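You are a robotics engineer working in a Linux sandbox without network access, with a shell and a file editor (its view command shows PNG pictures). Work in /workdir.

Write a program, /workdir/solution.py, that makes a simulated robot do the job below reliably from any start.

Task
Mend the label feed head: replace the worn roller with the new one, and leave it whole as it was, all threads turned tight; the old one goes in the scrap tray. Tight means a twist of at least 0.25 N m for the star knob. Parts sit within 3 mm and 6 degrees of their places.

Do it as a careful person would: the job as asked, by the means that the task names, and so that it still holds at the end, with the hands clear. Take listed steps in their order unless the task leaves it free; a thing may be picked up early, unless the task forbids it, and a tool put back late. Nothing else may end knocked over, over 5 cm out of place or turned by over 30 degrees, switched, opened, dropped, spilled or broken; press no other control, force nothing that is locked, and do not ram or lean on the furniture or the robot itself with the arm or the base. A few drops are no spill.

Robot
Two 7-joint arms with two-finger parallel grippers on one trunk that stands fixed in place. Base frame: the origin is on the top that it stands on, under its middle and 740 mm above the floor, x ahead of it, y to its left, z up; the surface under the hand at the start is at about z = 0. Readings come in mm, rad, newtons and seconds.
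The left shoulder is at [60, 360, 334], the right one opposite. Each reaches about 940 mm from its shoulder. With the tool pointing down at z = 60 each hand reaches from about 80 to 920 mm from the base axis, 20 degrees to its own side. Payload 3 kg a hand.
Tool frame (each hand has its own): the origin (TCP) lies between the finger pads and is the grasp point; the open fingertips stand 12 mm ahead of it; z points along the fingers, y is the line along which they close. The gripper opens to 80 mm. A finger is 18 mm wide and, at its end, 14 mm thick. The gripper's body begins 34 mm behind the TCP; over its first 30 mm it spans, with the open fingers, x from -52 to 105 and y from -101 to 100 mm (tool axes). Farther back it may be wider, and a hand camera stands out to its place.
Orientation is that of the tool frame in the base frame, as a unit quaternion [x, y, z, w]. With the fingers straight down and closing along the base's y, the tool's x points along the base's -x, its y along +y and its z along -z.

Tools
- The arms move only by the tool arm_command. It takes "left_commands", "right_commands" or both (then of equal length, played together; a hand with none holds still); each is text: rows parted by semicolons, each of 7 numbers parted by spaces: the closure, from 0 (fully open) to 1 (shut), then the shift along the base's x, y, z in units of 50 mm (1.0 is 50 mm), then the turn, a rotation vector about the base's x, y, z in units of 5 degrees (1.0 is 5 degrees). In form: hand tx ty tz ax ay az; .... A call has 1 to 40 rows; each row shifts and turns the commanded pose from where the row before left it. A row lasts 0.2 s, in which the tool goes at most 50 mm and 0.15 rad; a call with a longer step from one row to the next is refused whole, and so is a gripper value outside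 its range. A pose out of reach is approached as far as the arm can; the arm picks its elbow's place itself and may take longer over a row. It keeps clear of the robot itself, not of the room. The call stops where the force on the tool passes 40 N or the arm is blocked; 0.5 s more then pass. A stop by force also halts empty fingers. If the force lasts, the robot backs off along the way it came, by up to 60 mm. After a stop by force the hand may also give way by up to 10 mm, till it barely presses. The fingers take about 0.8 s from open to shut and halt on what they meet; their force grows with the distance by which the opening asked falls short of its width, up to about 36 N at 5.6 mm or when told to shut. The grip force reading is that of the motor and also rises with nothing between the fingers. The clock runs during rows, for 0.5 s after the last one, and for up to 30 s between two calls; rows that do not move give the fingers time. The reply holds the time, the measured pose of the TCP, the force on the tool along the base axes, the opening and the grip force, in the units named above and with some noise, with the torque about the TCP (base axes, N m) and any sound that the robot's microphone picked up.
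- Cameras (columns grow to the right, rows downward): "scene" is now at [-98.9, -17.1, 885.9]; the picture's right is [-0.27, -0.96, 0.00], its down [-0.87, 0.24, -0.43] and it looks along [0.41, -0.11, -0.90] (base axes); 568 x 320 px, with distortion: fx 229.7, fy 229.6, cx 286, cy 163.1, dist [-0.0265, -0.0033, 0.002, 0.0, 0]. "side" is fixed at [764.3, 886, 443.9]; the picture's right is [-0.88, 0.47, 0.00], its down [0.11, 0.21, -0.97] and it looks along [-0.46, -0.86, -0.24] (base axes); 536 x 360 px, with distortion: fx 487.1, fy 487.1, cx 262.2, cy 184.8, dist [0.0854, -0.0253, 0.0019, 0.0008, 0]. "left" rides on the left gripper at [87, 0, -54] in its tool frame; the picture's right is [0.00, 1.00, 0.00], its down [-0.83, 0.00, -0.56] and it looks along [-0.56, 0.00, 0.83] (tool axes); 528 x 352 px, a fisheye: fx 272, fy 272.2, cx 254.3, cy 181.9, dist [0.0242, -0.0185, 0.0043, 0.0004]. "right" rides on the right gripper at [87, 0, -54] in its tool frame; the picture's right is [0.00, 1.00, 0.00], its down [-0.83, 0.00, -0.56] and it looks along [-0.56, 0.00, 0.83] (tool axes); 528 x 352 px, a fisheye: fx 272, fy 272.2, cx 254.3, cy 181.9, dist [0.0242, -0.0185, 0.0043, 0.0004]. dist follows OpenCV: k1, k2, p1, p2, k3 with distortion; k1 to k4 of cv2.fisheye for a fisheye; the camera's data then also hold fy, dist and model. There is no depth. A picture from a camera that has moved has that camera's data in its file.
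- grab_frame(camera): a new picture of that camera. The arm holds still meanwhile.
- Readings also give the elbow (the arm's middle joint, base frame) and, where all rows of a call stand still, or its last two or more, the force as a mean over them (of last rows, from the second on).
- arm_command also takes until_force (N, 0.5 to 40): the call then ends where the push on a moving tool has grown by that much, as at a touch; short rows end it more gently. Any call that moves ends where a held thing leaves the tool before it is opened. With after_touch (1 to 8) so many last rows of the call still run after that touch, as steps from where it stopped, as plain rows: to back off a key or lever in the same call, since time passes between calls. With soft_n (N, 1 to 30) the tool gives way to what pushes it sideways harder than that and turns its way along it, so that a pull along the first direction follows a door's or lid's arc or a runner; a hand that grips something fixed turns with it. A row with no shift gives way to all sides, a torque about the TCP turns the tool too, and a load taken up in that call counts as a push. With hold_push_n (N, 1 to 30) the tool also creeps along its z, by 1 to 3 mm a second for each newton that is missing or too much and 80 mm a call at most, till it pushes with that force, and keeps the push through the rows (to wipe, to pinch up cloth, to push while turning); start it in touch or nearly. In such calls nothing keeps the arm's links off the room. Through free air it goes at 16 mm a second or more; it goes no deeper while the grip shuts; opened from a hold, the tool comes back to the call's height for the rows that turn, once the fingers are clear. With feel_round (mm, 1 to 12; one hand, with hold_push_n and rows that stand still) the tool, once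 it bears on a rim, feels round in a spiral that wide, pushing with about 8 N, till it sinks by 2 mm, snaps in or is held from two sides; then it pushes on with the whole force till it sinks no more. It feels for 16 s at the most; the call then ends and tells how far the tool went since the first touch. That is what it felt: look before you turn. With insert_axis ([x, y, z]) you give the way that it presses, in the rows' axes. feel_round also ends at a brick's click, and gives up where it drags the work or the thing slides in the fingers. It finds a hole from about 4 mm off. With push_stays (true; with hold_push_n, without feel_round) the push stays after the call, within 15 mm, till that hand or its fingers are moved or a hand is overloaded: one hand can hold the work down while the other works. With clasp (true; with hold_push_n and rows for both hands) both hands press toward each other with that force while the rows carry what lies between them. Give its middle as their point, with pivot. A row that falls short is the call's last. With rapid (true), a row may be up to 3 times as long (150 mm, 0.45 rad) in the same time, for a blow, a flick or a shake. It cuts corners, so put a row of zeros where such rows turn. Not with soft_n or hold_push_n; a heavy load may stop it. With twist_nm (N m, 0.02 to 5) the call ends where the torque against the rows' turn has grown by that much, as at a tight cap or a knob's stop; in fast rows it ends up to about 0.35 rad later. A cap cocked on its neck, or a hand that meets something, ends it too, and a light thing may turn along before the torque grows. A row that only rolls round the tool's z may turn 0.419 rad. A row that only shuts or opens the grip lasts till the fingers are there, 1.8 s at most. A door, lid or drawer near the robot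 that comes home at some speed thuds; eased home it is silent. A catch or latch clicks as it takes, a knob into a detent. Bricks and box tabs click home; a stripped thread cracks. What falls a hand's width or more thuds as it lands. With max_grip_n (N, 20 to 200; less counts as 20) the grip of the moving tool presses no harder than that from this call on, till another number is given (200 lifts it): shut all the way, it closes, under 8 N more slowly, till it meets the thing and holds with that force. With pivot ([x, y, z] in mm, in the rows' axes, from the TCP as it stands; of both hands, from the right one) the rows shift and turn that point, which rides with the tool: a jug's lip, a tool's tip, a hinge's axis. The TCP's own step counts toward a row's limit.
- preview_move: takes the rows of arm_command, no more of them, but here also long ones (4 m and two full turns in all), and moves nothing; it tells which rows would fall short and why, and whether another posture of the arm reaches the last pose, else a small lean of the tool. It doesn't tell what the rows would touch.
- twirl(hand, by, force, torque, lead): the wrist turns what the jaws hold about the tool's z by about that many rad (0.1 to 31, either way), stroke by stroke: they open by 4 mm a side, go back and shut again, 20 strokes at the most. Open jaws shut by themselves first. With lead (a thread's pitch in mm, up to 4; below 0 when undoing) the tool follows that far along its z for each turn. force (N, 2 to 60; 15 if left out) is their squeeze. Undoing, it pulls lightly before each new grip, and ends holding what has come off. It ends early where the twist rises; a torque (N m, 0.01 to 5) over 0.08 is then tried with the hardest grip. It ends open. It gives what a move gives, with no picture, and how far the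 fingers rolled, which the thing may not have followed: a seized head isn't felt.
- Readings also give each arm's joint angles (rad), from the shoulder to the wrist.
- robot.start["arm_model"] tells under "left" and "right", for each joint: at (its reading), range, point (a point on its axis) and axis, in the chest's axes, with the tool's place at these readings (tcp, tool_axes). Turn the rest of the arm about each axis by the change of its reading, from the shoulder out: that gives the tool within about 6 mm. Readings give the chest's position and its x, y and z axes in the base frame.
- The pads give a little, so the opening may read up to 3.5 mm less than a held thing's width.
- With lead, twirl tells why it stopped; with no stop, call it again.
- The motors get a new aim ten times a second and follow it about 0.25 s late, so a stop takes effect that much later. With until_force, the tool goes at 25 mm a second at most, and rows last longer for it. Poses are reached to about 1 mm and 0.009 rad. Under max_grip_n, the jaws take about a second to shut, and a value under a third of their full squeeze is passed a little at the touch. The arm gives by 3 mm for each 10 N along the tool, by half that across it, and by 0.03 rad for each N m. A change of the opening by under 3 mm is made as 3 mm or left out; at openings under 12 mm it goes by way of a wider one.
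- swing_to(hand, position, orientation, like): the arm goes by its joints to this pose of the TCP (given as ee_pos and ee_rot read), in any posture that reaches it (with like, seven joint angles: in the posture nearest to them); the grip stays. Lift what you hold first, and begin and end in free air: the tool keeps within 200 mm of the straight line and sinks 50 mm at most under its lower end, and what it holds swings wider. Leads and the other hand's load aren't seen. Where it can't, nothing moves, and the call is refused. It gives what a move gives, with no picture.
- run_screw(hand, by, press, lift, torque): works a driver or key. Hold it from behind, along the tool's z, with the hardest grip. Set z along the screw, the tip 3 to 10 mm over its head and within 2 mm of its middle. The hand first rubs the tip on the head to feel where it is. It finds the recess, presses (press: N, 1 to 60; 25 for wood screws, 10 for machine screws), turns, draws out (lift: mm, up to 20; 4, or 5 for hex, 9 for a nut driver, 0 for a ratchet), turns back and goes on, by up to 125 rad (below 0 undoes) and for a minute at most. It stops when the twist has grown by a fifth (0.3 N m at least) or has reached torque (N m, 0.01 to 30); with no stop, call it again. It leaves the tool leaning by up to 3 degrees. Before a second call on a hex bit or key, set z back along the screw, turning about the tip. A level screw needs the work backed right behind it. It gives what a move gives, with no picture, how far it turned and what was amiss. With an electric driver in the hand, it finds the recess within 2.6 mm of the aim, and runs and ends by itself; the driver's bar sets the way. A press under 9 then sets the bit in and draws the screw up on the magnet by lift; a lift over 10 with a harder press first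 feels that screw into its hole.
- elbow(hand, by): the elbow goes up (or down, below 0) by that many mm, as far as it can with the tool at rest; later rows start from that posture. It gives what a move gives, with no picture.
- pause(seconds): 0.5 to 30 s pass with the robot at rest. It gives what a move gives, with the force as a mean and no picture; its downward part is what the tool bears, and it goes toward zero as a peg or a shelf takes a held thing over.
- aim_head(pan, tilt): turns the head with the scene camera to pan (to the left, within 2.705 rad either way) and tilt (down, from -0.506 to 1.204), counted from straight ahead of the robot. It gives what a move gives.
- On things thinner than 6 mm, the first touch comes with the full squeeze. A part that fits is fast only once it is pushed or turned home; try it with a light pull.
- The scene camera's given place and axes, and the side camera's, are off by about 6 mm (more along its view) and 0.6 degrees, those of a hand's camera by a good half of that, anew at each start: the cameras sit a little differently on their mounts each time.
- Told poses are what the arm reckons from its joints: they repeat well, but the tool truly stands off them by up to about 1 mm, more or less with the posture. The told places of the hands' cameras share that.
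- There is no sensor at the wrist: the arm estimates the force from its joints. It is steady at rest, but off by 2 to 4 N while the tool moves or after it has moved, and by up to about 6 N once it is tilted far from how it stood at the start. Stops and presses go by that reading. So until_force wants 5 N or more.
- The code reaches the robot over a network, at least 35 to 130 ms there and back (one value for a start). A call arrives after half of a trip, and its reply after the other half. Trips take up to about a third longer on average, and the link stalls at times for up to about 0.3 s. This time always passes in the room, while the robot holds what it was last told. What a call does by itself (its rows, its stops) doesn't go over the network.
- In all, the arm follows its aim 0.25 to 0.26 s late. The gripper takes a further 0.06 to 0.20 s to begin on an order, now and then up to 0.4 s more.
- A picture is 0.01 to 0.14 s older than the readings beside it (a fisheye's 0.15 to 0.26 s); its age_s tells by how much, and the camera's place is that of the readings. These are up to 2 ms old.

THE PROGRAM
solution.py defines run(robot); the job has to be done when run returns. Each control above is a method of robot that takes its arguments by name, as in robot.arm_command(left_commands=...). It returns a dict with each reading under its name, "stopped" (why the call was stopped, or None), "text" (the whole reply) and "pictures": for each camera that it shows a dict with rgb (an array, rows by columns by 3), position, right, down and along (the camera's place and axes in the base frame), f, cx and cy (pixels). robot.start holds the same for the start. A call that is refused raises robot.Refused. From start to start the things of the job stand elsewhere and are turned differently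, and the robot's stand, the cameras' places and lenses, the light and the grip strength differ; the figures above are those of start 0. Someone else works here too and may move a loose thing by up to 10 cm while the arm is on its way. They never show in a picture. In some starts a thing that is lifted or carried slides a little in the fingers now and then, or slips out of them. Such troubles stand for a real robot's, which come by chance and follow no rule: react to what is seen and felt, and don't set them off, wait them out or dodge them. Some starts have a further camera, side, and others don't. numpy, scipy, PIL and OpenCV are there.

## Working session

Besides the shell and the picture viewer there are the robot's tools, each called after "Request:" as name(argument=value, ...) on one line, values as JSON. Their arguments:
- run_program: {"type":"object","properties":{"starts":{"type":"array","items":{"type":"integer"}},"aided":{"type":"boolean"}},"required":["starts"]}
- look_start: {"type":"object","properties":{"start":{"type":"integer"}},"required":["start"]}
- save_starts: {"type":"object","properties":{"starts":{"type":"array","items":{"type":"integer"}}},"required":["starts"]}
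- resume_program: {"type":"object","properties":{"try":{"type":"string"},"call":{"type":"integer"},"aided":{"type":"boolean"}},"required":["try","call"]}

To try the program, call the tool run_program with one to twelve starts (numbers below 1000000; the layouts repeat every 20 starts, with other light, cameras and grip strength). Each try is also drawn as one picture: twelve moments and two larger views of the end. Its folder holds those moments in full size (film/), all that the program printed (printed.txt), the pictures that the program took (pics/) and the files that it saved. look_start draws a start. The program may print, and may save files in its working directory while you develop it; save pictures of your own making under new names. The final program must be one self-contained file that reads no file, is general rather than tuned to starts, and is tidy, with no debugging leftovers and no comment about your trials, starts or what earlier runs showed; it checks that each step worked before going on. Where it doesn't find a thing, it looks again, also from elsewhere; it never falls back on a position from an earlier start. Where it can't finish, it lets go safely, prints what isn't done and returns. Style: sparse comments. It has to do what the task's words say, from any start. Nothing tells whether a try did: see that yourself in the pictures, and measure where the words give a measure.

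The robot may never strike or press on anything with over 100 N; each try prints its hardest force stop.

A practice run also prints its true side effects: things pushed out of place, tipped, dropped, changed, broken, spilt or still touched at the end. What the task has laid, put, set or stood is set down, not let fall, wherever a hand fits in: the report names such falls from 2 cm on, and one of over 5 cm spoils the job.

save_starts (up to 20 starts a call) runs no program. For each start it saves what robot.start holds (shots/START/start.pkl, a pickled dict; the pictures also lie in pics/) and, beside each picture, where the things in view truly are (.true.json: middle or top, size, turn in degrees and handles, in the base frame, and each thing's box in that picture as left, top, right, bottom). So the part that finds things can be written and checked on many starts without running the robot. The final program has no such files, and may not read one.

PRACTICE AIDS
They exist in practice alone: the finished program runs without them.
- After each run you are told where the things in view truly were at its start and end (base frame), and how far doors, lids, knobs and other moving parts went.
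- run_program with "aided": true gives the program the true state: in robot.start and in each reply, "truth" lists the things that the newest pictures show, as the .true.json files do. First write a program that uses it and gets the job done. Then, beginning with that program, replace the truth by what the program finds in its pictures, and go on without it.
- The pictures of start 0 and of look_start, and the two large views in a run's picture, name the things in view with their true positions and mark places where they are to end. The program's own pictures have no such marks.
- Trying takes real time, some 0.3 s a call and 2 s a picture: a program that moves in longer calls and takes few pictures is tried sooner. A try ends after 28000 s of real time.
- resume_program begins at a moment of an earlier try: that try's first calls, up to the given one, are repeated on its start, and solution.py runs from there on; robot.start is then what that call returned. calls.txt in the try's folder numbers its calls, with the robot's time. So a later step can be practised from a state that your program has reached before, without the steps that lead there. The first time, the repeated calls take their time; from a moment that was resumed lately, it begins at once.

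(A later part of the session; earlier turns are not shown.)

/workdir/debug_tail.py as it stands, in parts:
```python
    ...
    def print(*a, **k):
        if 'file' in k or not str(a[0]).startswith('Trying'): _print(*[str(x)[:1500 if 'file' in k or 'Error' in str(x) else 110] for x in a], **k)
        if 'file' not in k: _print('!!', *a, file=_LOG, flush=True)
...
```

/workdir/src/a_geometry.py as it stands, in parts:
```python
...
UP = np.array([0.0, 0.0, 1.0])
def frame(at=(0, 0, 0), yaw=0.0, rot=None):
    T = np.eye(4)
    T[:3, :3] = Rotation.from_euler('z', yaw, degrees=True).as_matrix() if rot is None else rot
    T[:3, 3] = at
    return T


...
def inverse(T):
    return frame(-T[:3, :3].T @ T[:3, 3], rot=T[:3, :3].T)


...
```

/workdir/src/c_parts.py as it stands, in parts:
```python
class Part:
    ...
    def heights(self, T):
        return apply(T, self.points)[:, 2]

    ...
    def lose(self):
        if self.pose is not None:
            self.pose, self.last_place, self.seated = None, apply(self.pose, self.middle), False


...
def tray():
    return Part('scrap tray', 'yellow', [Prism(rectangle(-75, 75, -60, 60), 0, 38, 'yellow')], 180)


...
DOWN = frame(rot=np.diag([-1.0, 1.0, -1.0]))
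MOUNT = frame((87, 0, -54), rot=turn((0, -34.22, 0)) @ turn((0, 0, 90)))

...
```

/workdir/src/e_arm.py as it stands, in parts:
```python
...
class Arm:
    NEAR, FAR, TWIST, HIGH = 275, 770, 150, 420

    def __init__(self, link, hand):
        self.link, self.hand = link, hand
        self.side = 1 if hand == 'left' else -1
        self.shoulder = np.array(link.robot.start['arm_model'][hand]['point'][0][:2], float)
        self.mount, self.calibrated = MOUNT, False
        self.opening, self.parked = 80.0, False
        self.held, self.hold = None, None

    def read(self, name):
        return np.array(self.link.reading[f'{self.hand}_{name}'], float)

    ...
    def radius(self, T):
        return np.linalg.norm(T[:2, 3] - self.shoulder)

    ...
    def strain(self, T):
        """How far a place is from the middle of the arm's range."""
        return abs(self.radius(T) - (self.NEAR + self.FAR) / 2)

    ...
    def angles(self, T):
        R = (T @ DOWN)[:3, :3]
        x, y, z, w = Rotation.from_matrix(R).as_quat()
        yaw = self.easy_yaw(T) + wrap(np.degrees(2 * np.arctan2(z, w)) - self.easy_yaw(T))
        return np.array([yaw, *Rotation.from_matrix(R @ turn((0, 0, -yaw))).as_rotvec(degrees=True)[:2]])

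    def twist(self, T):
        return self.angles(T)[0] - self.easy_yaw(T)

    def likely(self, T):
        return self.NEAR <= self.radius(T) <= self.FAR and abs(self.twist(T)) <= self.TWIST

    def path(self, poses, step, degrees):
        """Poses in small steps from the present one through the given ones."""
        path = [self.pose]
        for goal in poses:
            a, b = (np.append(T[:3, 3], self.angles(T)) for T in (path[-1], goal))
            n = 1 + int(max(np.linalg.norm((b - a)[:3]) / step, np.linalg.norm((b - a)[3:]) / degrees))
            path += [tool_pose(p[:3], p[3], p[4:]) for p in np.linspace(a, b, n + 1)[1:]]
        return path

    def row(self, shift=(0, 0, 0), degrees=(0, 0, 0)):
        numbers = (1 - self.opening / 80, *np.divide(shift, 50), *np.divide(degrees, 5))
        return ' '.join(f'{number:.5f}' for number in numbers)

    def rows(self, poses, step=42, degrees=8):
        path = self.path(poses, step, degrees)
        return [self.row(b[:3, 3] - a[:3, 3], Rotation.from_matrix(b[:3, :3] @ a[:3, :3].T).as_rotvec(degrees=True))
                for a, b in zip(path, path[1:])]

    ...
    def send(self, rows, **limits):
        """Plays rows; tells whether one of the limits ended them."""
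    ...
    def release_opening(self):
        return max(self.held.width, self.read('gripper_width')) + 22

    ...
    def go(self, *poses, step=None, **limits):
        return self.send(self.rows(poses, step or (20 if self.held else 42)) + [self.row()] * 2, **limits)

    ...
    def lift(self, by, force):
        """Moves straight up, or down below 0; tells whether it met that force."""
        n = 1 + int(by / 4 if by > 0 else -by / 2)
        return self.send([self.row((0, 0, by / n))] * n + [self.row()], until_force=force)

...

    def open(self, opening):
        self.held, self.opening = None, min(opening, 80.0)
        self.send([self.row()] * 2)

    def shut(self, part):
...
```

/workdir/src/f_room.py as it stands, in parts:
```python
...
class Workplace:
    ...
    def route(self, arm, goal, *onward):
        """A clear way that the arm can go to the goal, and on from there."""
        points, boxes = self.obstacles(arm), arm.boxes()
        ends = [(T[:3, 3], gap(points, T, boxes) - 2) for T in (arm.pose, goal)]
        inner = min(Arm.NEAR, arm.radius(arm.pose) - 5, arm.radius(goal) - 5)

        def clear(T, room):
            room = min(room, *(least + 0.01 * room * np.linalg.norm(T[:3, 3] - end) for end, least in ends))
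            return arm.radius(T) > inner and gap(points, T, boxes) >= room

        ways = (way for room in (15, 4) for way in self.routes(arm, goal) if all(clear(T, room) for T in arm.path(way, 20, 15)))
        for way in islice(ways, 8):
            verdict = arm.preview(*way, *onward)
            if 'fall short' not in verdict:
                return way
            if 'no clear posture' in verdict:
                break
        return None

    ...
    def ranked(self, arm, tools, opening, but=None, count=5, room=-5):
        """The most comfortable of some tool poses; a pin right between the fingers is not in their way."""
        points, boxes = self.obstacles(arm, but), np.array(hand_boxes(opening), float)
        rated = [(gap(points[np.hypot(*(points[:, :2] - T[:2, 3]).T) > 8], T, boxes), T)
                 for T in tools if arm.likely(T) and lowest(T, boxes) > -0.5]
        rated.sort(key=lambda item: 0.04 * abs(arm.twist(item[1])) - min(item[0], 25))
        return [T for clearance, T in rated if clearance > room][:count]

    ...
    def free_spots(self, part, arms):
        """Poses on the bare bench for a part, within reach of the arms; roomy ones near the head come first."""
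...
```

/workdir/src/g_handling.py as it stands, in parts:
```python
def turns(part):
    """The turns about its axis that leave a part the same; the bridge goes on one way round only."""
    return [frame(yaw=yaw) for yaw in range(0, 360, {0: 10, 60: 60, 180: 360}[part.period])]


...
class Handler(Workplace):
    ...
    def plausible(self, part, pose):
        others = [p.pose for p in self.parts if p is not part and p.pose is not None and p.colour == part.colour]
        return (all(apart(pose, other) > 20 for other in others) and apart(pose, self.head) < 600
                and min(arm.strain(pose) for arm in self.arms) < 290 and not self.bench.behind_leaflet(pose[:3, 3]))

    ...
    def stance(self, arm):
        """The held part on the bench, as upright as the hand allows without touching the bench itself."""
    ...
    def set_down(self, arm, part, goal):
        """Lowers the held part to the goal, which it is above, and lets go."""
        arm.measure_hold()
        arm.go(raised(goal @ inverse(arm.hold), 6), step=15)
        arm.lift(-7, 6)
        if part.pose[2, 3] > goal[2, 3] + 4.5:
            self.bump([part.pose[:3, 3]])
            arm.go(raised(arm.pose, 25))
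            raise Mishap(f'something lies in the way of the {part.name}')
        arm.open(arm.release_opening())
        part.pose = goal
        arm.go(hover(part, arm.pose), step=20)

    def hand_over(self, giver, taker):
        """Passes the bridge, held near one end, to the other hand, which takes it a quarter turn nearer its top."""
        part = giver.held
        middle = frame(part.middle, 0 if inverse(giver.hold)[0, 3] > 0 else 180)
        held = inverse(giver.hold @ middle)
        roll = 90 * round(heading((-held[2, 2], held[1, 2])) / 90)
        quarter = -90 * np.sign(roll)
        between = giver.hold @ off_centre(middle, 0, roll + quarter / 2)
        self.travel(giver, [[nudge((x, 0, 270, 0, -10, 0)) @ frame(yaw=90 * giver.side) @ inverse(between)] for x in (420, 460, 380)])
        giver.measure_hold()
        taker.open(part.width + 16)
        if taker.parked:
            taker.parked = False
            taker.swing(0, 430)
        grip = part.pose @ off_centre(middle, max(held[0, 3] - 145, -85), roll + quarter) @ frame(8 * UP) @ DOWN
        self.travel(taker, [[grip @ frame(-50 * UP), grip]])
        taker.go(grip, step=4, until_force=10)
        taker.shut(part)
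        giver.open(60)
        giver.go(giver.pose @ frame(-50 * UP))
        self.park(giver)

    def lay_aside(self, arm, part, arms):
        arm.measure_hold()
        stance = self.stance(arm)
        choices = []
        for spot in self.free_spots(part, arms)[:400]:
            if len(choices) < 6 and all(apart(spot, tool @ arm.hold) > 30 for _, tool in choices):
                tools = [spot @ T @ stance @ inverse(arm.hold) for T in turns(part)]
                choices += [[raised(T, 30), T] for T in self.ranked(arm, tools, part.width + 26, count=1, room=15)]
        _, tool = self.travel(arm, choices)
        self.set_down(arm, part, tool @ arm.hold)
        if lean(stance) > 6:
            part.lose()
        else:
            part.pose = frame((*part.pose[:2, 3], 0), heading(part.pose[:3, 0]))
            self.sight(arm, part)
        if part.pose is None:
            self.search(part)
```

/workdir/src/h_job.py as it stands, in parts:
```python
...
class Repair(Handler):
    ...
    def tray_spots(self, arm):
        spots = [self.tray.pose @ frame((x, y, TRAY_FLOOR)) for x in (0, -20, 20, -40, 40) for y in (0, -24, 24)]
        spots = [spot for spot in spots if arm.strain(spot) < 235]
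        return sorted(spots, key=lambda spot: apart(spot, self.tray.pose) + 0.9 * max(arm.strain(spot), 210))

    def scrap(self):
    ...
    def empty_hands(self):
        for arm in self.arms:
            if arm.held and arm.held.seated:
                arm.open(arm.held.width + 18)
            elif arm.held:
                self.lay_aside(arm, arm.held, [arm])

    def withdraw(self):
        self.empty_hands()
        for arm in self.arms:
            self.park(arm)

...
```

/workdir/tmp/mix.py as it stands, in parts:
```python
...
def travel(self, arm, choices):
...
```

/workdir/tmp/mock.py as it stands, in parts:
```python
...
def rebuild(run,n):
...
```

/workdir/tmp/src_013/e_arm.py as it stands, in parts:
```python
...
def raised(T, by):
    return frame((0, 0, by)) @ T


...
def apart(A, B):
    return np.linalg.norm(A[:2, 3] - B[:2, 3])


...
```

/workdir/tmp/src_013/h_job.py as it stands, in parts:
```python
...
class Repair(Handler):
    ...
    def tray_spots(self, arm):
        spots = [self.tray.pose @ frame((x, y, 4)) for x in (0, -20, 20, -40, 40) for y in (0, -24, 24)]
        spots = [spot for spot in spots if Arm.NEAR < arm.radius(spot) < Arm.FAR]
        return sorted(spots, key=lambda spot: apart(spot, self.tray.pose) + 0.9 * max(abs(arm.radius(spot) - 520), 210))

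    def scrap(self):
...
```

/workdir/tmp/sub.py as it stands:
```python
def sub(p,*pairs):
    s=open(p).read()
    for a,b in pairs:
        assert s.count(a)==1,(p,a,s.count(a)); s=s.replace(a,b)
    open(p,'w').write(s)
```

```bash
cd /workdir && n=$(grep -n 'held up' runs/020_start130/log.txt | head -1 | cut -d: -f1); sed -n "$((n-12)),$((n+6))p" runs/020_start130/log.txt | sed 's/  */ /g' | cut -c1-220; echo; grep -l 'passed 40\|over 40\|held up' runs/01[5-9]*/log.txt runs/020*/log.txt; grep -h 'held up' runs/01[5-9]*/log.txt runs/020*/log.txt | cut -c1-150 | sort | uniq -c
```

```text
 t=333.4 arm_c r n=3 p=[255.0, 100.0, 111.7] w=31.7 F=[0.2, -0.3, 2.4] Mz=0.14 
 t=336.0 arm_c r n=10 {'until_force': 18} p=[254.6, 99.8, 144.6] w=31.7 F=[0.2, 0.5, -2.2] Mz=-0.06 
 > lay_aside right bridge t=336.0
 measure_hold v020 None hold [0.2 0.1 0.3] y179.9 l0.7 at [254.6 99.9 130.9] y-90.2 l0.4 | true [255.0, 99.0, 135.0] y-90.0 l0 err [-0.4 0.9 -0.1] q [0.88]
 stance right v020 [0. 0. 0.8] y-0.0 l0.7
 t=344.3 arm_c r n=31 p=[540.5, -179.5, 44.6] w=31.7 F=[-0.4, 0.3, 1.2] Mz=0.12 
 travel right v020 -> [ 539.9 -180.1 44.5] yaw [59.9 0. -0. ] twist -6
 > set_down right bridge t=344.3
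 measure_hold v021 None hold [-0.1 0.1 0.5] y179.9 l0.6 at [ 540.5 -179.7 31.1] y-120.1 l0.8 | true [540.0, -180.0, 35.0] y-120.0 l0 err [0.5 0.4 0.1] q [0.88]
 t=346.0 arm_c r n=4 p=[539.9, -179.7, 20.7] w=31.7 F=[0.9, 0.2, 2.1] Mz=0.03 
 t=347.6 arm_c r n=5 {'until_force': 6} p=[540.2, -179.9, 14.1] w=31.7 F=[-0.1, 1.7, 4.3] Mz=0.15 
 t=348.6 arm_c r n=2 p=[539.7, -180.0, 13.2] w=50.7 F=[0.7, 1.6, 1.3] Mz=0.21 ['stopped in row 1 : passed its limit at 40 N (the readings are from after the stop)']
!! Trying again: the right arm was held up: stopped in row 1 (right hand): the force on the tool passed its limit at 40 N (the readings are from after the stop); the commanded pose is now the measured one.
 > withdraw t=348.6
 t=352.5 arm_c r n=15 p=[464.1, -212.8, 419.9] w=53.6 F=[0.6, 0.6, 1.8] Mz=0.09 
 travel right v021 -> [ 464.1 -212.9 420. ] yaw [65. 0. 0.] twist 0
 t=354.1 swing r n=1 p=[528.7, -501.3, 419.3] w=53.6 F=[1.7, 1.6, 1.6] Mz=0.16 
 t=356.1 swing r n=1 p=[352.3, -753.1, 419.8] w=53.6 F=[0.6, 0.9, 1.1] Mz=0.09 
 t=357.9 swing r n=1 p=[59.6, -850.1, 420.1] w=53.6 F=[1.3, 0.7, 1.0] Mz=0.08 

runs/016_start41/log.txt
runs/016_start45/log.txt
runs/016_start58/log.txt
runs/017_start76/log.txt
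runs/018_start82/log.txt
runs/018_start91/log.txt
runs/018_start95/log.txt
runs/020_start125/log.txt
runs/020_start130/log.txt
      3 !! Trying again: the left arm was held up: stopped in row 1 (left hand): the force on the tool passed its limit at 40 N (the readings are from after t
      1 !! Trying again: the left arm was held up: stopped in row 17 (left hand): the force on the tool passed its limit at 40 N (the readings are from after 
      1 !! Trying again: the left arm was held up: stopped in row 19 (left hand): the force on the tool passed its limit at 40 N (the readings are from after 
      1 !! Trying again: the left arm was held up: stopped in row 21 (left hand): the force on the tool passed its limit at 40 N (the readings are from after 
      1 !! Trying again: the left arm was held up: stopped in row 3 (left hand): the force on the tool passed its limit at 40 N (the readings are from after t
      3 !! Trying again: the left arm was held up: stopped in row 5 (left hand): the force on the tool passed its limit at 40 N (the readings are from after t
     17 !! Trying again: the right arm was held up: out of reach.
      1 !! Trying again: the right arm was held up: stopped in row 1 (right hand): the force on the tool passed its limit at 40 N (the readings are from after
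      1 !! Trying again: the right arm was held up: stopped in row 16 (right hand): the arm was blocked (arm near the robot's body); the commanded pose is now
      1 !! Trying again: the right arm was held up: stopped in row 17 (right hand): the arm was blocked (arm near the robot's body); the commanded pose is now
      2 !! Trying again: the right arm was held up: stopped in row 5 (right hand): the arm was blocked (arm near the robot's body); the commanded pose is now 
```

```bash
cd /workdir && for r in runs/020_start1{20,21,24,30,35,36,37,39}; do awk '/> set_down.*bridge/{f=1;n=0} f&&/arm_c/{n++; if(n==2||n==3) print}  n>3{f=0}' $r/log.txt | sed 's/  */ /g' | cut -c1-130; done | head -40
```

```text
 t=304.0 arm_c l n=5 {'until_force': 6} p=[460.6, 319.7, 14.4] w=31.3 F=[-1.7, 0.0, 5.9] Mz=0.19 
 t=305.2 arm_c l n=2 p=[460.8, 319.8, 13.5] w=53.1 F=[-1.4, 0.6, 0.1] Mz=-0.02 
 t=283.9 arm_c l n=5 {'until_force': 6} p=[499.4, 140.2, 16.3] w=31.4 F=[-0.5, -0.2, -1.3] Mz=0.19 ['stopped in row 5 : changed by
 t=286.3 arm_c l n=2 p=[499.4, 140.3, 16.2] w=53.3 F=[-0.6, -0.4, -0.3] Mz=0.17 
 t=485.3 arm_c l n=5 {'until_force': 6} p=[499.8, 204.4, 12.2] w=31.7 F=[-0.5, -0.3, -0.3] Mz=0.36 
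 t=486.5 arm_c l n=2 p=[499.8, 204.4, 12.2] w=53.6 F=[-0.2, -0.4, -0.5] Mz=0.33 
 t=287.5 arm_c r n=5 {'until_force': 6} p=[479.9, -300.2, 14.8] w=31.2 F=[-0.6, -0.7, -0.3] Mz=-0.01 ['stopped in row 5 : changed 
 t=289.7 arm_c r n=2 p=[479.9, -300.2, 14.7] w=53.2 F=[-0.4, -0.9, -0.3] Mz=0.01 
 t=379.1 arm_c r n=5 {'until_force': 6} p=[397.3, -394.4, 12.7] w=31.5 F=[0.4, -0.4, -0.9] Mz=0.04 
 t=380.2 arm_c r n=2 p=[397.3, -393.5, 12.6] w=53.6 F=[0.0, -0.7, -0.3] Mz=0.03 
 t=677.6 arm_c r n=5 {'until_force': 6} p=[407.6, -375.9, 12.6] w=31.5 F=[-0.2, -0.3, -0.8] Mz=-0.05 
 t=678.9 arm_c r n=2 p=[407.5, -375.9, 12.6] w=53.6 F=[-0.5, 0.1, -0.6] Mz=-0.03 
 t=347.6 arm_c r n=5 {'until_force': 6} p=[540.2, -179.9, 14.1] w=31.7 F=[-0.1, 1.7, 4.3] Mz=0.15 
 t=348.6 arm_c r n=2 p=[539.7, -180.0, 13.2] w=50.7 F=[0.7, 1.6, 1.3] Mz=0.21 ['stopped in row 1 : passed its limit at 40 N (the r
 t=384.7 arm_c r n=5 {'until_force': 6} p=[539.6, -179.5, 14.8] w=31.5 F=[0.6, 0.5, 3.7] Mz=0.17 
 t=386.6 arm_c r n=2 p=[539.6, -179.6, 14.7] w=53.3 F=[-0.1, -0.8, 1.3] Mz=0.09 
 t=477.1 arm_c r n=5 {'until_force': 6} p=[507.1, -235.9, 13.1] w=31.7 F=[-0.3, 0.4, 2.4] Mz=0.1 
 t=478.5 arm_c r n=2 p=[507.1, -235.9, 13.1] w=53.6 F=[-0.3, 0.0, 2.2] Mz=0.04 
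 t=734.0 arm_c r n=5 {'until_force': 6} p=[507.3, -236.4, 13.4] w=31.7 F=[0.0, -0.5, 1.7] Mz=0.13 
 t=735.2 arm_c r n=2 p=[507.3, -236.3, 13.4] w=53.6 F=[0.0, -0.4, 1.8] Mz=0.12 
 t=293.4 arm_c l n=5 {'until_force': 6} p=[520.6, 159.1, 14.5] w=31.4 F=[1.2, -0.3, 2.9] Mz=-0.03 
 t=295.2 arm_c l n=2 p=[520.4, 159.1, 14.4] w=53.4 F=[-0.1, -0.2, 0.0] Mz=0.0 
 t=309.0 arm_c l n=5 {'until_force': 6} p=[400.3, 300.6, 14.6] w=31.2 F=[0.9, 0.2, -2.8] Mz=0.0 ['stopped in row 5 : changed by as
 t=311.6 arm_c l n=2 p=[400.4, 300.6, 14.6] w=53.0 F=[0.7, 0.3, -1.9] Mz=-0.01 
 t=323.7 arm_c r n=5 {'until_force': 6} p=[460.8, -279.8, 14.6] w=31.3 F=[0.4, 1.7, 3.0] Mz=-0.04 
 t=324.9 arm_c r n=2 p=[460.6, -280.0, 13.4] w=53.4 F=[0.2, 1.0, 0.8] Mz=-0.06 
 t=282.9 arm_c r n=5 {'until_force': 6} p=[420.6, -339.6, 14.1] w=31.4 F=[1.6, 0.6, 2.0] Mz=0.05 
 t=284.1 arm_c r n=2 p=[420.8, -339.6, 12.9] w=53.3 F=[0.8, 0.2, -0.2] Mz=0.09 
 t=626.4 arm_c r n=5 {'until_force': 6} p=[344.1, -371.3, 13.6] w=31.4 F=[0.5, 0.7, -0.5] Mz=0.2 
 t=627.5 arm_c r n=2 p=[344.1, -371.2, 12.4] w=53.6 F=[0.0, 0.7, -0.3] Mz=0.17 
```

```bash
cd /workdir && cat > tmp/e1.py <<'E'
exec(open('tmp/sub.py').read())
sub('src/e_arm.py',
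("    NEAR, FAR, TWIST, HIGH = 275, 770, 150, 420\n", "    NEAR, FAR, TWIST, HIGH = 270, 795, 150, 420\n"),
("""    def likely(self, T):
        return self.NEAR <= self.radius(T) <= self.FAR and abs(self.twist(T)) <= self.TWIST
""", """    def slack(self, T):
        \"\"\"How far inside its range the wrist is at a tool pose; low down, it comes nearer to the shoulder.\"\"\"
        wrist = T @ WRIST
        near = np.interp(wrist[2, 3] + WRIST[2, 3], (15, 55, 130), (195, 235, self.NEAR))
        return min(self.radius(wrist) - near, self.FAR - self.radius(wrist))

    def likely(self, T):
        return self.slack(T) > 0 and abs(self.twist(T)) <= self.TWIST

    def effort(self, T):
        \"\"\"A cost for a twisted wrist, the edge of the range, and fingers that point back at the shoulder.\"\"\"
        return 0.04 * abs(self.twist(T)) + 0.1 * max(40 - self.slack(T), 0) + 0.04 * (self.radius(T @ WRIST) - self.radius(T))
"""),
("""            n = 1 + int(max(np.linalg.norm((b - a)[:3]) / step, np.linalg.norm((b - a)[3:]) / degrees))
""", """            n = 1 + int(max(np.linalg.norm((b - a)[:3]) / step, (abs(b[3] - a[3]) + np.linalg.norm((b - a)[4:])) / degrees))
"""),
("""    def open(self, opening):
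        self.held, self.opening = None, min(opening, 80.0)
        self.send([self.row()] * 2)
""", """    def open(self, opening, rise=0.0):
        self.held, self.opening = None, min(opening, 80.0)
        self.send([self.row(rise * UP), self.row()])
"""))
sub('src/c_parts.py',
("MOUNT = frame(", "WRIST = frame(-260 * UP)\nMOUNT = frame("))
sub('src/f_room.py',
("        inner = min(Arm.NEAR, arm.radius(arm.pose) - 5, arm.radius(goal) - 5)\n", "        slack = min(0, arm.slack(arm.pose) - 5, arm.slack(goal) - 5)\n"),
("arm.radius(T) > inner and", "arm.slack(T) > slack and"),
("0.04 * abs(arm.twist(item[1])) - min(item[0], 25)", "arm.effort(item[1]) - min(item[0], 25)"))
sub('src/g_handling.py',
("""                and min(arm.strain(pose) for arm in self.arms) < 290 and""", """                and any(215 < arm.radius(pose) < 820 for arm in self.arms) and"""),
("""        arm.open(arm.release_opening())
        part.pose = goal
""", """        arm.open(arm.release_opening(), rise=1.5)
        part.pose = goal
"""),
("""    def hand_over(self""", """    def let_go(self, arm):
        \"\"\"Lowers the held part onto whatever is below it, and opens the hand.\"\"\"
        part = arm.held
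        arm.lift(-part.heights(part.pose).min(), 6)
        arm.open(arm.release_opening(), rise=1.5)
        part.lose()
        arm.go(raised(arm.pose, 40), until_force=10)

    def hand_over(self"""))
sub('src/h_job.py',
("""        spots = [spot for spot in spots if arm.strain(spot) < 235]
        return sorted(spots, key=lambda spot: apart(spot, self.tray.pose) + 0.9 * max(arm.strain(spot), 210))
""", """        spots = [spot for spot in spots if Arm.NEAR < arm.radius(spot) < Arm.FAR]
        return sorted(spots, key=lambda spot: apart(spot, self.tray.pose) + 1.5 * max(arm.strain(spot), 230))
"""),
("""            elif arm.held:
                self.lay_aside(arm, arm.held, [arm])
""", """            elif arm.held:
                try:
                    self.lay_aside(arm, arm.held, [arm])
                except Blocked:
                    if arm.held:
                        self.let_go(arm)
"""))
E
python tmp/e1.py && python build.py && cat tmp/dev.py && cat > tmp/m6.py <<'E'
exec(open('/workdir/tmp/mock.py').read())
job,d=rebuild('020_start123',33)
for arm in job.arms:
    sp=job.tray_spots(arm); print([ (s[:2,3].round().tolist(), round(arm.radius(s))) for s in sp])
for run,n,a,p in (('020_start132',23,1,'collar'),('020_start125',41,0,'new')):
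    job,d=rebuild(run,n); arm=job.arms[a]; part=getattr(job,p); arm.held=part; arm.hold=d['hold']; arm.opening=0
    st=job.stance(arm); k=0; seen=[]
    for spot in job.free_spots(part,[arm])[:400]:
        if all(apart(spot,s)>30 for s in seen) and len(seen)<6:
            tools=[spot@T@st@inverse(arm.hold) for T in turns(part)]
            for T in job.ranked(arm,tools,part.width+26,count=1,room=15):
                seen.append(spot); w=job.route(arm,raised(T,30),T)
                print(T[:3,3].round(),arm.angles(T).round(),'twist',round(arm.twist(T)),'slack',round(arm.slack(T)),'wrist',(T@WRIST)[:3,3].round(), w and len(arm.rows(w,20)))
E
python tmp/m6.py
```

```text
1579 lines
import sys,glob,pickle,json
src=''.join(open(f).read()+'\n\n' for f in sorted(glob.glob('/workdir/src/[a-z]_*.py')))
exec(compile(src,'all','exec'))
def load(f):
    d=pickle.load(open(f,'rb')); return d
def toolpose(d):
    h=d['hand']; return frame(d['read'][h+'_ee_pos'],rot=Rotation.from_quat(d['read'][h+'_ee_rot']).as_matrix())
def draw(view,items,scale=3,gain=1.2,flip=True,box=None):
    im=cv2.resize(view.rgb[...,::-1],None,fx=scale,fy=scale,interpolation=cv2.INTER_CUBIC)
    im=np.clip(im*gain,0,255).astype(np.uint8)
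    for c in cv2.findContours(cv2.resize(view.hidden,None,fx=scale,fy=scale,interpolation=0),cv2.RETR_LIST,cv2.CHAIN_APPROX_NONE)[0]:
        cv2.polylines(im,[c],True,(255,0,255),1)
    for shape,T in items:
        P,at,across,w=view.edges(shape,T,2)
        uv=view.project(apply(T,P))
        for u,a,ww,ac in zip(uv,at,w,across):
            good=ww>0.2 and abs((u-a)@ac)<1
            cv2.circle(im,tuple(np.round(((u+.5)*scale-.5)*16).astype(int)),20,(0,255,0) if good else (0,0,255),-1,cv2.LINE_AA,4)
    if flip: im=im[::-1,::-1]
    return np.ascontiguousarray(im)
def sheet(ims,cols,out='/workdir/tmp/a.png'):
    h=max(i.shape[0] for i in ims);w=max(i.shape[1] for i in ims)
    ims=[cv2.copyMakeBorder(i,0,h-i.shape[0],0,w-i.shape[1],0) for i in ims]
    while len(ims)%cols: ims.append(np.zeros_like(ims[0]))
    cv2.imwrite(out,np.vstack([np.hstack(ims[k:k+cols]) for k in range(0,len(ims),cols)]))
[([275.0, -381.0], 771), ([299.0, -380.0], 778), ([276.0, -401.0], 791), ([323.0, -380.0], 786)]
[([324.0, -440.0], 276), ([324.0, -420.0], 271), ([324.0, -460.0], 282)]
[316. 264.  19.] [130. -35. -29.] twist 17 slack 17 wrist [198. 405. 203.] 32
[316. 304.  19.] [140. -29. -34.] twist 26 slack 5 wrist [175. 422. 203.] 35
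[356. 296.  19.] [230.  34. -29.] twist 119 slack 250 wrist [238. 155. 203.] 51
[286. 300.  19.] [-0.  0. 45.] twist -116 slack 18 wrist [469. 300. 203.] 25
[ 517. -495.   19.] [120. -39. -22.] twist 91 slack 171 wrist [ 425. -336.  203.] 39
[ 477. -515.   19.] [120. -39. -22.] twist 95 slack 130 wrist [ 385. -356.  203.] 39
[201. -35.  52.] [-100.  -43.    7.] twist 16 slack 81 wrist [231. 143. 240.] 23
[ 175. -122.   52.] [ 20.  15. -41.] twist 142 slack 248 wrist [   6. -184.  240.] 19
[397. 244.  52.] [-60. -38. -22.] twist 4 slack 55 wrist [306. 400. 240.] 32
[436. 243.  52.] [-40. -28. -34.] twist 22 slack 42 wrist [297. 359. 240.] 31
[496. 103.  52.] [-40. -28. -34.] twist 36 slack 134 wrist [357. 219. 240.] 30
[475. 242.  52.] [-30. -22. -38.] twist 31 slack 65 wrist [319. 332. 240.] 30
```

```bash
cd /workdir && cat > tmp/e1.py <<'E'
exec(open('tmp/sub.py').read())
sub('src/g_handling.py',
("if len(choices) < 6 and", "if len(choices) < 12 and"),
("""        _, tool = self.travel(arm, choices)
        self.set_down(arm, part, tool @ arm.hold)
""", """        _, tool = self.travel(arm, sorted(choices, key=lambda choice: arm.effort(choice[1]) > 6))
        self.set_down(arm, part, tool @ arm.hold)
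"""))
E
python tmp/e1.py && python build.py && cat src/b_vision.py src/d_finding.py
```

```text
1579 lines
# Hue, its tolerance and the least saturation, in the plane of log(red/green) and log(green/blue).
HUES = {'red': (10, 14, 0.45), 'orange': (39, 16, 0.42), 'yellow': (77, 20, 0.5), 'blue': (-130, 35, 0.3)}


def camera_pose(picture):
    axes = np.column_stack([picture['right'], picture['down'], picture['along']])
    return frame(picture['position'], rot=Rotation.from_matrix(axes).as_matrix())


class View:
    """A picture with the pose of its camera."""

    def __init__(self, picture, pose):
        self.pose = pose
        self.rgb = cv2.GaussianBlur(picture['rgb'].astype(np.float32), (0, 0), 0.6)
        self.focal = np.array([picture['f'], picture.get('fy', picture['f'])])
        self.centre = np.array([picture['cx'], picture['cy']])
        self.dist = np.array(picture.get('dist', np.zeros(5)), float)
        self.fisheye = picture.get('model') == 'fisheye'
        logs = np.log(self.rgb + 6)
        self.chroma = logs[..., :2] - logs[..., 1:]
        self.brightness = np.log(self.rgb.mean(2) + 6)
        self.hidden = np.zeros(self.rgb.shape[:2], np.uint8)
        self.tints = {}

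    def project(self, Q):
        """Pixels of points given in the camera's axes."""
        k = self.dist
        if self.fisheye:
            r = np.hypot(Q[..., :1], Q[..., 1:2]) + 1e-9
            t = np.minimum(np.arctan2(r, Q[..., 2:]), 1.6)
            xy = Q[..., :2] / r * t * (1 + t**2 * (k[0] + t**2 * (k[1] + t**2 * (k[2] + t**2 * k[3]))))
        else:
            xy = Q[..., :2] / np.maximum(Q[..., 2:], 1.0)
            r2 = np.minimum(np.sum(xy**2, -1, keepdims=True), 3.0)
            skew = 2 * xy * np.sum(xy * k[[3, 2]], -1, keepdims=True) + r2 * k[[3, 2]]
            xy = xy * (1 + r2 * (k[0] + r2 * (k[1] + r2 * k[4]))) + skew
        return xy * self.focal + self.centre

    def pixels(self, P):
        return self.project(apply(inverse(self.pose), P))

    def ray(self, pixel):
        K = np.array([[self.focal[0], 0, self.centre[0]], [0, self.focal[1], self.centre[1]], [0, 0, 1]])
        undistort = cv2.fisheye.undistortPoints if self.fisheye else cv2.undistortPoints
        return unit(self.pose[:3, :3] @ np.append(undistort(np.array([[pixel]], float), K, self.dist).ravel(), 1))

    def on_level(self, pixel, z):
        """Where the ray of a pixel meets the height z; None if it doesn't."""
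        ray = self.ray(pixel)
        return self.pose[:3, 3] + ray * (z - self.pose[2, 3]) / ray[2] if ray[2] < -0.15 else None

    def tint(self, colour):
        """How much each pixel has of a colour."""
        if colour not in self.tints:
            if colour in HUES:
                hue, tolerance, least = HUES[colour]
                off = np.abs(wrap(np.degrees(np.arctan2(self.chroma[..., 1], self.chroma[..., 0])) - hue))
                strength = np.linalg.norm(self.chroma, axis=2) / least
                tint = np.clip(2 * strength - 1.5, 0, 1) * np.clip(2.5 - 2 * off / tolerance, 0, 1)
            elif colour == 'warm':
                tint = 4 * self.chroma[..., 0]
            elif colour == 'grey':
                tint = -2 * np.linalg.norm(self.chroma, axis=2)
            else:
                tint = self.brightness * (2 if colour == 'light' else -2)
            self.tints[colour] = tint.astype(np.float32)
        return self.tints[colour]

    @staticmethod
    def sample(image, where, outside=0):
        where = where.astype(np.float32)
        return cv2.remap(image, where[..., 0], where[..., 1], cv2.INTER_LINEAR, borderValue=outside)

    def cover(self, shapes, T):
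        """The pixels that a part at the pose T takes up."""
        mask = np.zeros_like(self.hidden)
        for shape in shapes:
            if shape.z1 > shape.z0:
                rings = np.round(16 * self.pixels(apply(T, shape.levels()))).astype(np.int32)
                for outline in rings:
                    cv2.fillPoly(mask, [outline], 1, shift=4)
                for low, high in zip(rings, rings[1:]):
                    for side in np.stack([low, high, np.roll(high, 1, 0), np.roll(low, 1, 0)], 1):
                        cv2.fillConvexPoly(mask, side, 1, shift=4)
        return mask

    def edges(self, shape, T, reach):
        """Pairs points of a shape's outline (pose T in the camera's axes) with edges in the picture."""
        P, tangent, outward = shape.contour(inverse(T)[:3, 3])
        at = self.project(apply(T, P))
        across = unit(self.project(apply(T, P + 0.3 * tangent)) - at)[:, ::-1] * (1, -1)
        across *= np.sign(np.sum(across * (self.project(apply(T, P + 0.3 * outward)) - at), 1))[:, None]
        if not len(P):
            return P, at, across, np.zeros(0)
        steps = np.arange(-reach - 3, reach + 3.1, 0.5)
        where = at[:, None] + steps[:, None] * across[:, None]
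        seen = self.sample(self.hidden, where[:, 4:-4], 1).max(1) == 0
        rgb, tint = self.sample(self.rgb, where), self.sample(self.tint(shape.colour), where)
        slope = np.linalg.norm(rgb[:, 7:-5] - rgb[:, 5:-7], axis=2)
        match = np.clip(tint[:, 2:-10] - tint[:, 10:-2], 0, 1)
        steps, rows = steps[6:-6], np.arange(len(P))
        peak = (slope[:, 1:-1] >= slope[:, :-2]) & (slope[:, 1:-1] > slope[:, 2:])
        merit = (np.sqrt(slope) * match * np.exp(-0.5 * (steps / reach)**2))[:, 1:-1] * peak
        best = merit.argmax(1) + 1
        before, top, after = (slope[rows, best + i] for i in (-1, 0, 1))
        shift = steps[best] + np.clip(0.25 * (after - before) / np.maximum(2 * top - before - after, 1e-3), -0.5, 0.5)
        weight = np.clip(2 * match[rows, best] - 0.3, 0, 1) * np.clip(top / 6, 0, 1) * (merit.max(1) > 0)
        return P[seen], (at + shift[:, None] * across)[seen], across[seen], weight[seen]

    def hide(self, shapes, T):
        self.hidden |= cv2.dilate(self.cover(shapes, T), np.ones((5, 5), np.uint8))

    def mask(self, colour):
        if colour == 'dark':
            mask = (self.brightness < np.percentile(self.brightness, 70) - 0.75).astype(np.uint8)
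            mask = cv2.morphologyEx(mask, cv2.MORPH_OPEN, np.ones((5, 5), np.uint8))
        else:
            mask = (self.tint(colour) > 0.5).astype(np.uint8)
        return cv2.morphologyEx(mask & (1 - self.hidden), cv2.MORPH_CLOSE, np.ones((3, 3), np.uint8))

    def blobs(self, colour, least=6):
        """Middles and areas of the patches of a colour."""
        _, labels, stats, middles = cv2.connectedComponentsWithStats(self.mask(colour))
        return [(middles[i], labels == i) for i in np.argsort(-stats[:, 4]) if i and stats[i, 4] >= least]


def fit(terms, spread, reaches=(10, 6, 3, 2, 2)):
    """Adjusts the numbers v till outlines lie on edges; terms(v) lists (view, shape, pose in the camera's axes).

    Returns v, which is held near zero by spread, and the share of the outline that lies on edges.
    """
    spread = np.array(spread, float)
    v = np.zeros(len(spread))
    for reach in reaches:
        found = [view.edges(shape, T, reach) for view, shape, T in terms(v)]
        trust = np.concatenate([weight for *_, weight in found])

        def errors(v):
            return np.concatenate([np.sum((view.project(apply(T, P)) - at) * across, 1)
                                   for (view, _, T), (P, at, across, _) in zip(terms(v), found)])

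        error = errors(v)
        J = np.column_stack([(errors(v + step) - error) / 0.01 for step in 0.01 * np.eye(len(v))])
        step = np.zeros(len(v))
        for scale in (1.0, 0.6, 0.4, 0.25):
            weight = trust / (1 + ((error + J @ step) / (scale * reach))**2)
            step = -np.linalg.solve(J.T @ (J * weight[:, None]) + np.diag(spread**-2),
                                    J.T @ (weight * error) + v / spread**2)
        v = v + step
    return v, np.sum((np.abs(errors(v)) < 1.0) & (trust > 0.2)) / max(len(trust), 20)
MOUNT_SPREAD = (3, 3, 3, 0.4, 0.4, 0.4)


def best(fits):
    return max(fits, key=lambda found: found[0], default=(0.0, None))


def settle(views, shapes, pose, middle, spread, reaches=(12, 7, 4, 2, 2)):
    """Fits shapes near a pose; spread tells how far they may shift and turn, about middle in the base's axes.

    Six more numbers in spread let the camera sit a little off; that correction is returned last.
    """
    middle = frame(apply(pose, middle))
    after = inverse(middle) @ pose

    def placed(v):
        return middle @ nudge(v) @ after, nudge(v[6:]) if len(v) > 6 else np.eye(4)

    def terms(v):
        T, correction = placed(v)
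        return [(view, shape, inverse(view.pose @ correction) @ T) for view in views for shape in shapes if shape.colour]

    v, share = fit(terms, spread, reaches)
    return share, *placed(v)


def settle_flat(view, part, pose, height_known):
    spread = (15, 15, 0.1 if height_known else 3, 0.01, 0.01, 15 if part.period or part.lies(pose) else 0.01)
    return best(settle([view], part.shapes, pose @ frame(yaw=yaw), part.middle, spread)[:2]
                for yaw in ((0, 20, -20) if part.period else (0,)))


def calibrate(views, shapes, pose):
    """Fits a pose on the bench, and the hand camera's place on its mount, to views from several sides."""
    return settle(views, shapes, pose, np.zeros(3), (10, 10, 0.01, 0.01, 0.01, 4, *MOUNT_SPREAD), (16, 10, 6, 3, 2, 2))


def patches(view, part, sizes=(0.3, 1.7)):
    """Poses at which the part, standing on the bench, would explain a patch of its colour."""
    found = []
    for pixel, mask in view.blobs(part.colour)[:12]:
        at = view.on_level(pixel, 0.6 * part.height)
        if at is None:
            continue
        pose = frame((*at[:2], 0))
        if part.long:
            pixels = np.argwhere(mask)[:, ::-1]
            spots = [view.on_level(p, part.height) for p in pixels[::1 + len(pixels) // 150]]
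            spots = np.array([spot[:2] for spot in spots if spot is not None] + [at[:2]] * 2)
            pose = frame((*at[:2], 0), heading(np.linalg.eigh(np.cov(spots.T))[1][:, 1]))
        size = mask.sum() / max(view.cover(part.shapes, pose).sum(), 1)
        if sizes[0] < size < sizes[1]:
            found.append((abs(np.log(size)), pose))
    return [pose for _, pose in sorted(found, key=lambda item: item[0])]


def attitudes(part):
    """Evenly spread ways that a part may lie, about its middle."""
    for tilt in np.arange(0, 181 if part.period == 60 else 91, 22.5):
        axes = ring(tilt, n=max(1, round(16 * np.sin(np.radians(tilt)))))
        for axis, spin in product(axes, range(0, part.period or 1, 15)):
            T = frame(rot=turn((*axis, 0))) @ frame(-part.middle, spin)
            if not part.long or abs(T[2, 0]) < 0.6:
                yield T


def triangulate(views, part, place):
    """The point near a place at which the most views show a patch of the part's colour, and those views."""
    rays = [(view, view.ray(view.pixels(apply(pose, part.middle)))) for view in views
            for pose in patches(view, part, (0.15, 5))[:4]]
    found = []
    for group in (*combinations(rays, 2), *combinations(rays, 3)):
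        seeing = [view for view, _ in group]
        if len(set(seeing)) == len(group):
            across = np.vstack([np.eye(3) - np.outer(ray, ray) for _, ray in group])
            eyes = np.concatenate([view.pose[:3, 3] - ray * (ray @ view.pose[:3, 3]) for view, ray in group])
            point = np.linalg.lstsq(across, eyes, rcond=None)[0]
            miss = np.linalg.norm(across @ point - eyes)
            if -15 < point[2] < 170:
                found.append((20 * len(group) - miss - 0.1 * np.linalg.norm(point - place), point, seeing))
    return best(found)[1:] if found else (None, [])


def by_arrow(views, bridge, pose, correction):
    """Of the four ways round that the bridge may lie in one place, the one that its arrow shows."""
    def evidence(T):
        return sum(np.sum(view.edges(ARROW, inverse(view.pose @ correction) @ T, 3)[3] - 0.3) for view in views)

    return max((T @ frame(yaw=yaw) for T in (pose, pose @ bridge.flip) for yaw in (0, 180)), key=evidence)


def locate(views, part, point, calibrated):
    """The pose of a part that lies any way up about a point, from views all round; None if it isn't there."""
    middle, size = frame(point), np.linalg.norm(part.points - part.middle, axis=1).max()
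    masks = np.array([view.mask(part.colour) & view.cover([Prism(ring(size + 8), -size / 2, size / 2)], middle) for view in views])
    shown = 1 - np.array([view.hidden for view in views])

    def overlap(T, correction=frame()):
        covers = np.array([part.patch(view, view.pose @ inverse(view.pose @ correction) @ T) for view in views]) & shown
        return np.count_nonzero(covers & masks) / max(np.count_nonzero(covers | masks), 1)

    def refine(guesses):
        spread = (15, 15, 15, 20, 20, 20) + (() if calibrated else MOUNT_SPREAD)
        fits = [settle(views, part.shapes, T, part.middle, spread, (max(size / 3, 12), 14, 8, 5, 3, 2, 2)) for T in guesses]
        return best((share + 2 * overlap(T, correction), T, correction) for share, T, correction in fits)

    guesses = sorted((middle @ T for T in attitudes(part)), key=overlap)[-5:]
    merit, pose, correction = refine(guesses + [T @ part.flip for T in guesses])
    if part.long and part.width:
        pose = by_arrow(views, part, pose, correction)
        merit, pose, _ = refine(pose @ frame(part.middle, rot=turn((roll, 0, 0))) @ frame(-part.middle) for roll in (0, -16, 16, -32, 32))
    if merit < 1.6:
        return None
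    if not part.period and lean(pose) > 90:
        pose = pose @ part.flip
    return frame(apply(pose, part.middle) - part.middle, heading(pose[:3, 0])) if lean(pose) < 3.5 else pose


def find_head(view):
    """The head's pose, but for half a turn: two orange patches with a blue bar between them."""
    spots = [view.on_level(pixel, 123) for pixel, _ in view.blobs('orange', 12)[:12]]
    spots = [spot for spot in spots if spot is not None]
    found = []
    for i, a in enumerate(spots):
        for b in spots[:i]:
            pose = frame((*(a + b)[:2] / 2, 0), heading(b - a))
            bar = apply(pose, np.stack(np.meshgrid(np.arange(-50, 51, 5), (-8, 0, 8), KNOB_SEAT), -1))
            blue = view.sample(view.tint('blue'), view.pixels(bar[:, :, 0])).mean()
            found.append((blue - abs(np.linalg.norm(b - a) - 2 * POST) / 50, pose))
    merit, pose = best(found)
    return pose if merit > 0.2 else None


class Bench:
    """The bare stretches of the bench top and the leaflet that stands on it, as the scene camera shows them."""
    CELL = 5.0

    def __init__(self, view, head):
        self.cells = np.stack(np.meshgrid(np.arange(-100, 800, self.CELL), np.arange(-800, 800, self.CELL), 0.0,
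                                          indexing='ij'), -1)[:, :, 0]
        pixels = view.pixels(self.cells)
        chroma = cv2.GaussianBlur(view.chroma, (0, 0), 1.0)
        around = np.linalg.norm(self.cells - head[:3, 3], axis=2) < 300
        off_colour = np.linalg.norm(chroma - np.median(view.sample(chroma, pixels)[around], 0), axis=2)
        steps = cv2.morphologyEx(view.brightness, cv2.MORPH_GRADIENT, np.ones((3, 3), np.uint8))
        usual = np.median(view.sample(steps, pixels)[around])
        taken = ((off_colour > 0.06) | (steps > 0.06 + 1.5 * usual)).astype(np.uint8)
        taken = cv2.morphologyEx(taken, cv2.MORPH_CLOSE, np.ones((5, 5), np.uint8))
        self.room = self.CELL * cv2.distanceTransform(1 - view.sample(taken, pixels, 1), cv2.DIST_L2, 5)

        tall = self.cells[..., 0] > head[0, 3] + 100
        for z in np.arange(0, 200, 10):
            tall &= view.sample(taken, view.pixels(self.cells + z * UP)) > 0
        tall = cv2.morphologyEx(tall.astype(np.uint8), cv2.MORPH_OPEN, np.ones((3, 21), np.uint8))
        tall = cv2.dilate(tall, np.ones((1, 9), np.uint8))
        height = tall * np.minimum(30 + 2.6 * self.CELL * np.cumsum(tall, 0), 270)
        self.leaning = np.vstack([self.cells[::2, ::3][height[::2, ::3] > z] + z * UP for z in range(0, 270, 22)])

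    def behind_leaflet(self, point):
        return all(np.linalg.norm(self.leaning[:, :2] - point[:2] + (x, 0), axis=1).min(initial=99) < 9 for x in (0, 20))

    def room_at(self, points):
        index = (points[..., :2] - self.cells[0, 0, :2]) / self.CELL
        return View.sample(self.room, index[..., ::-1])
```

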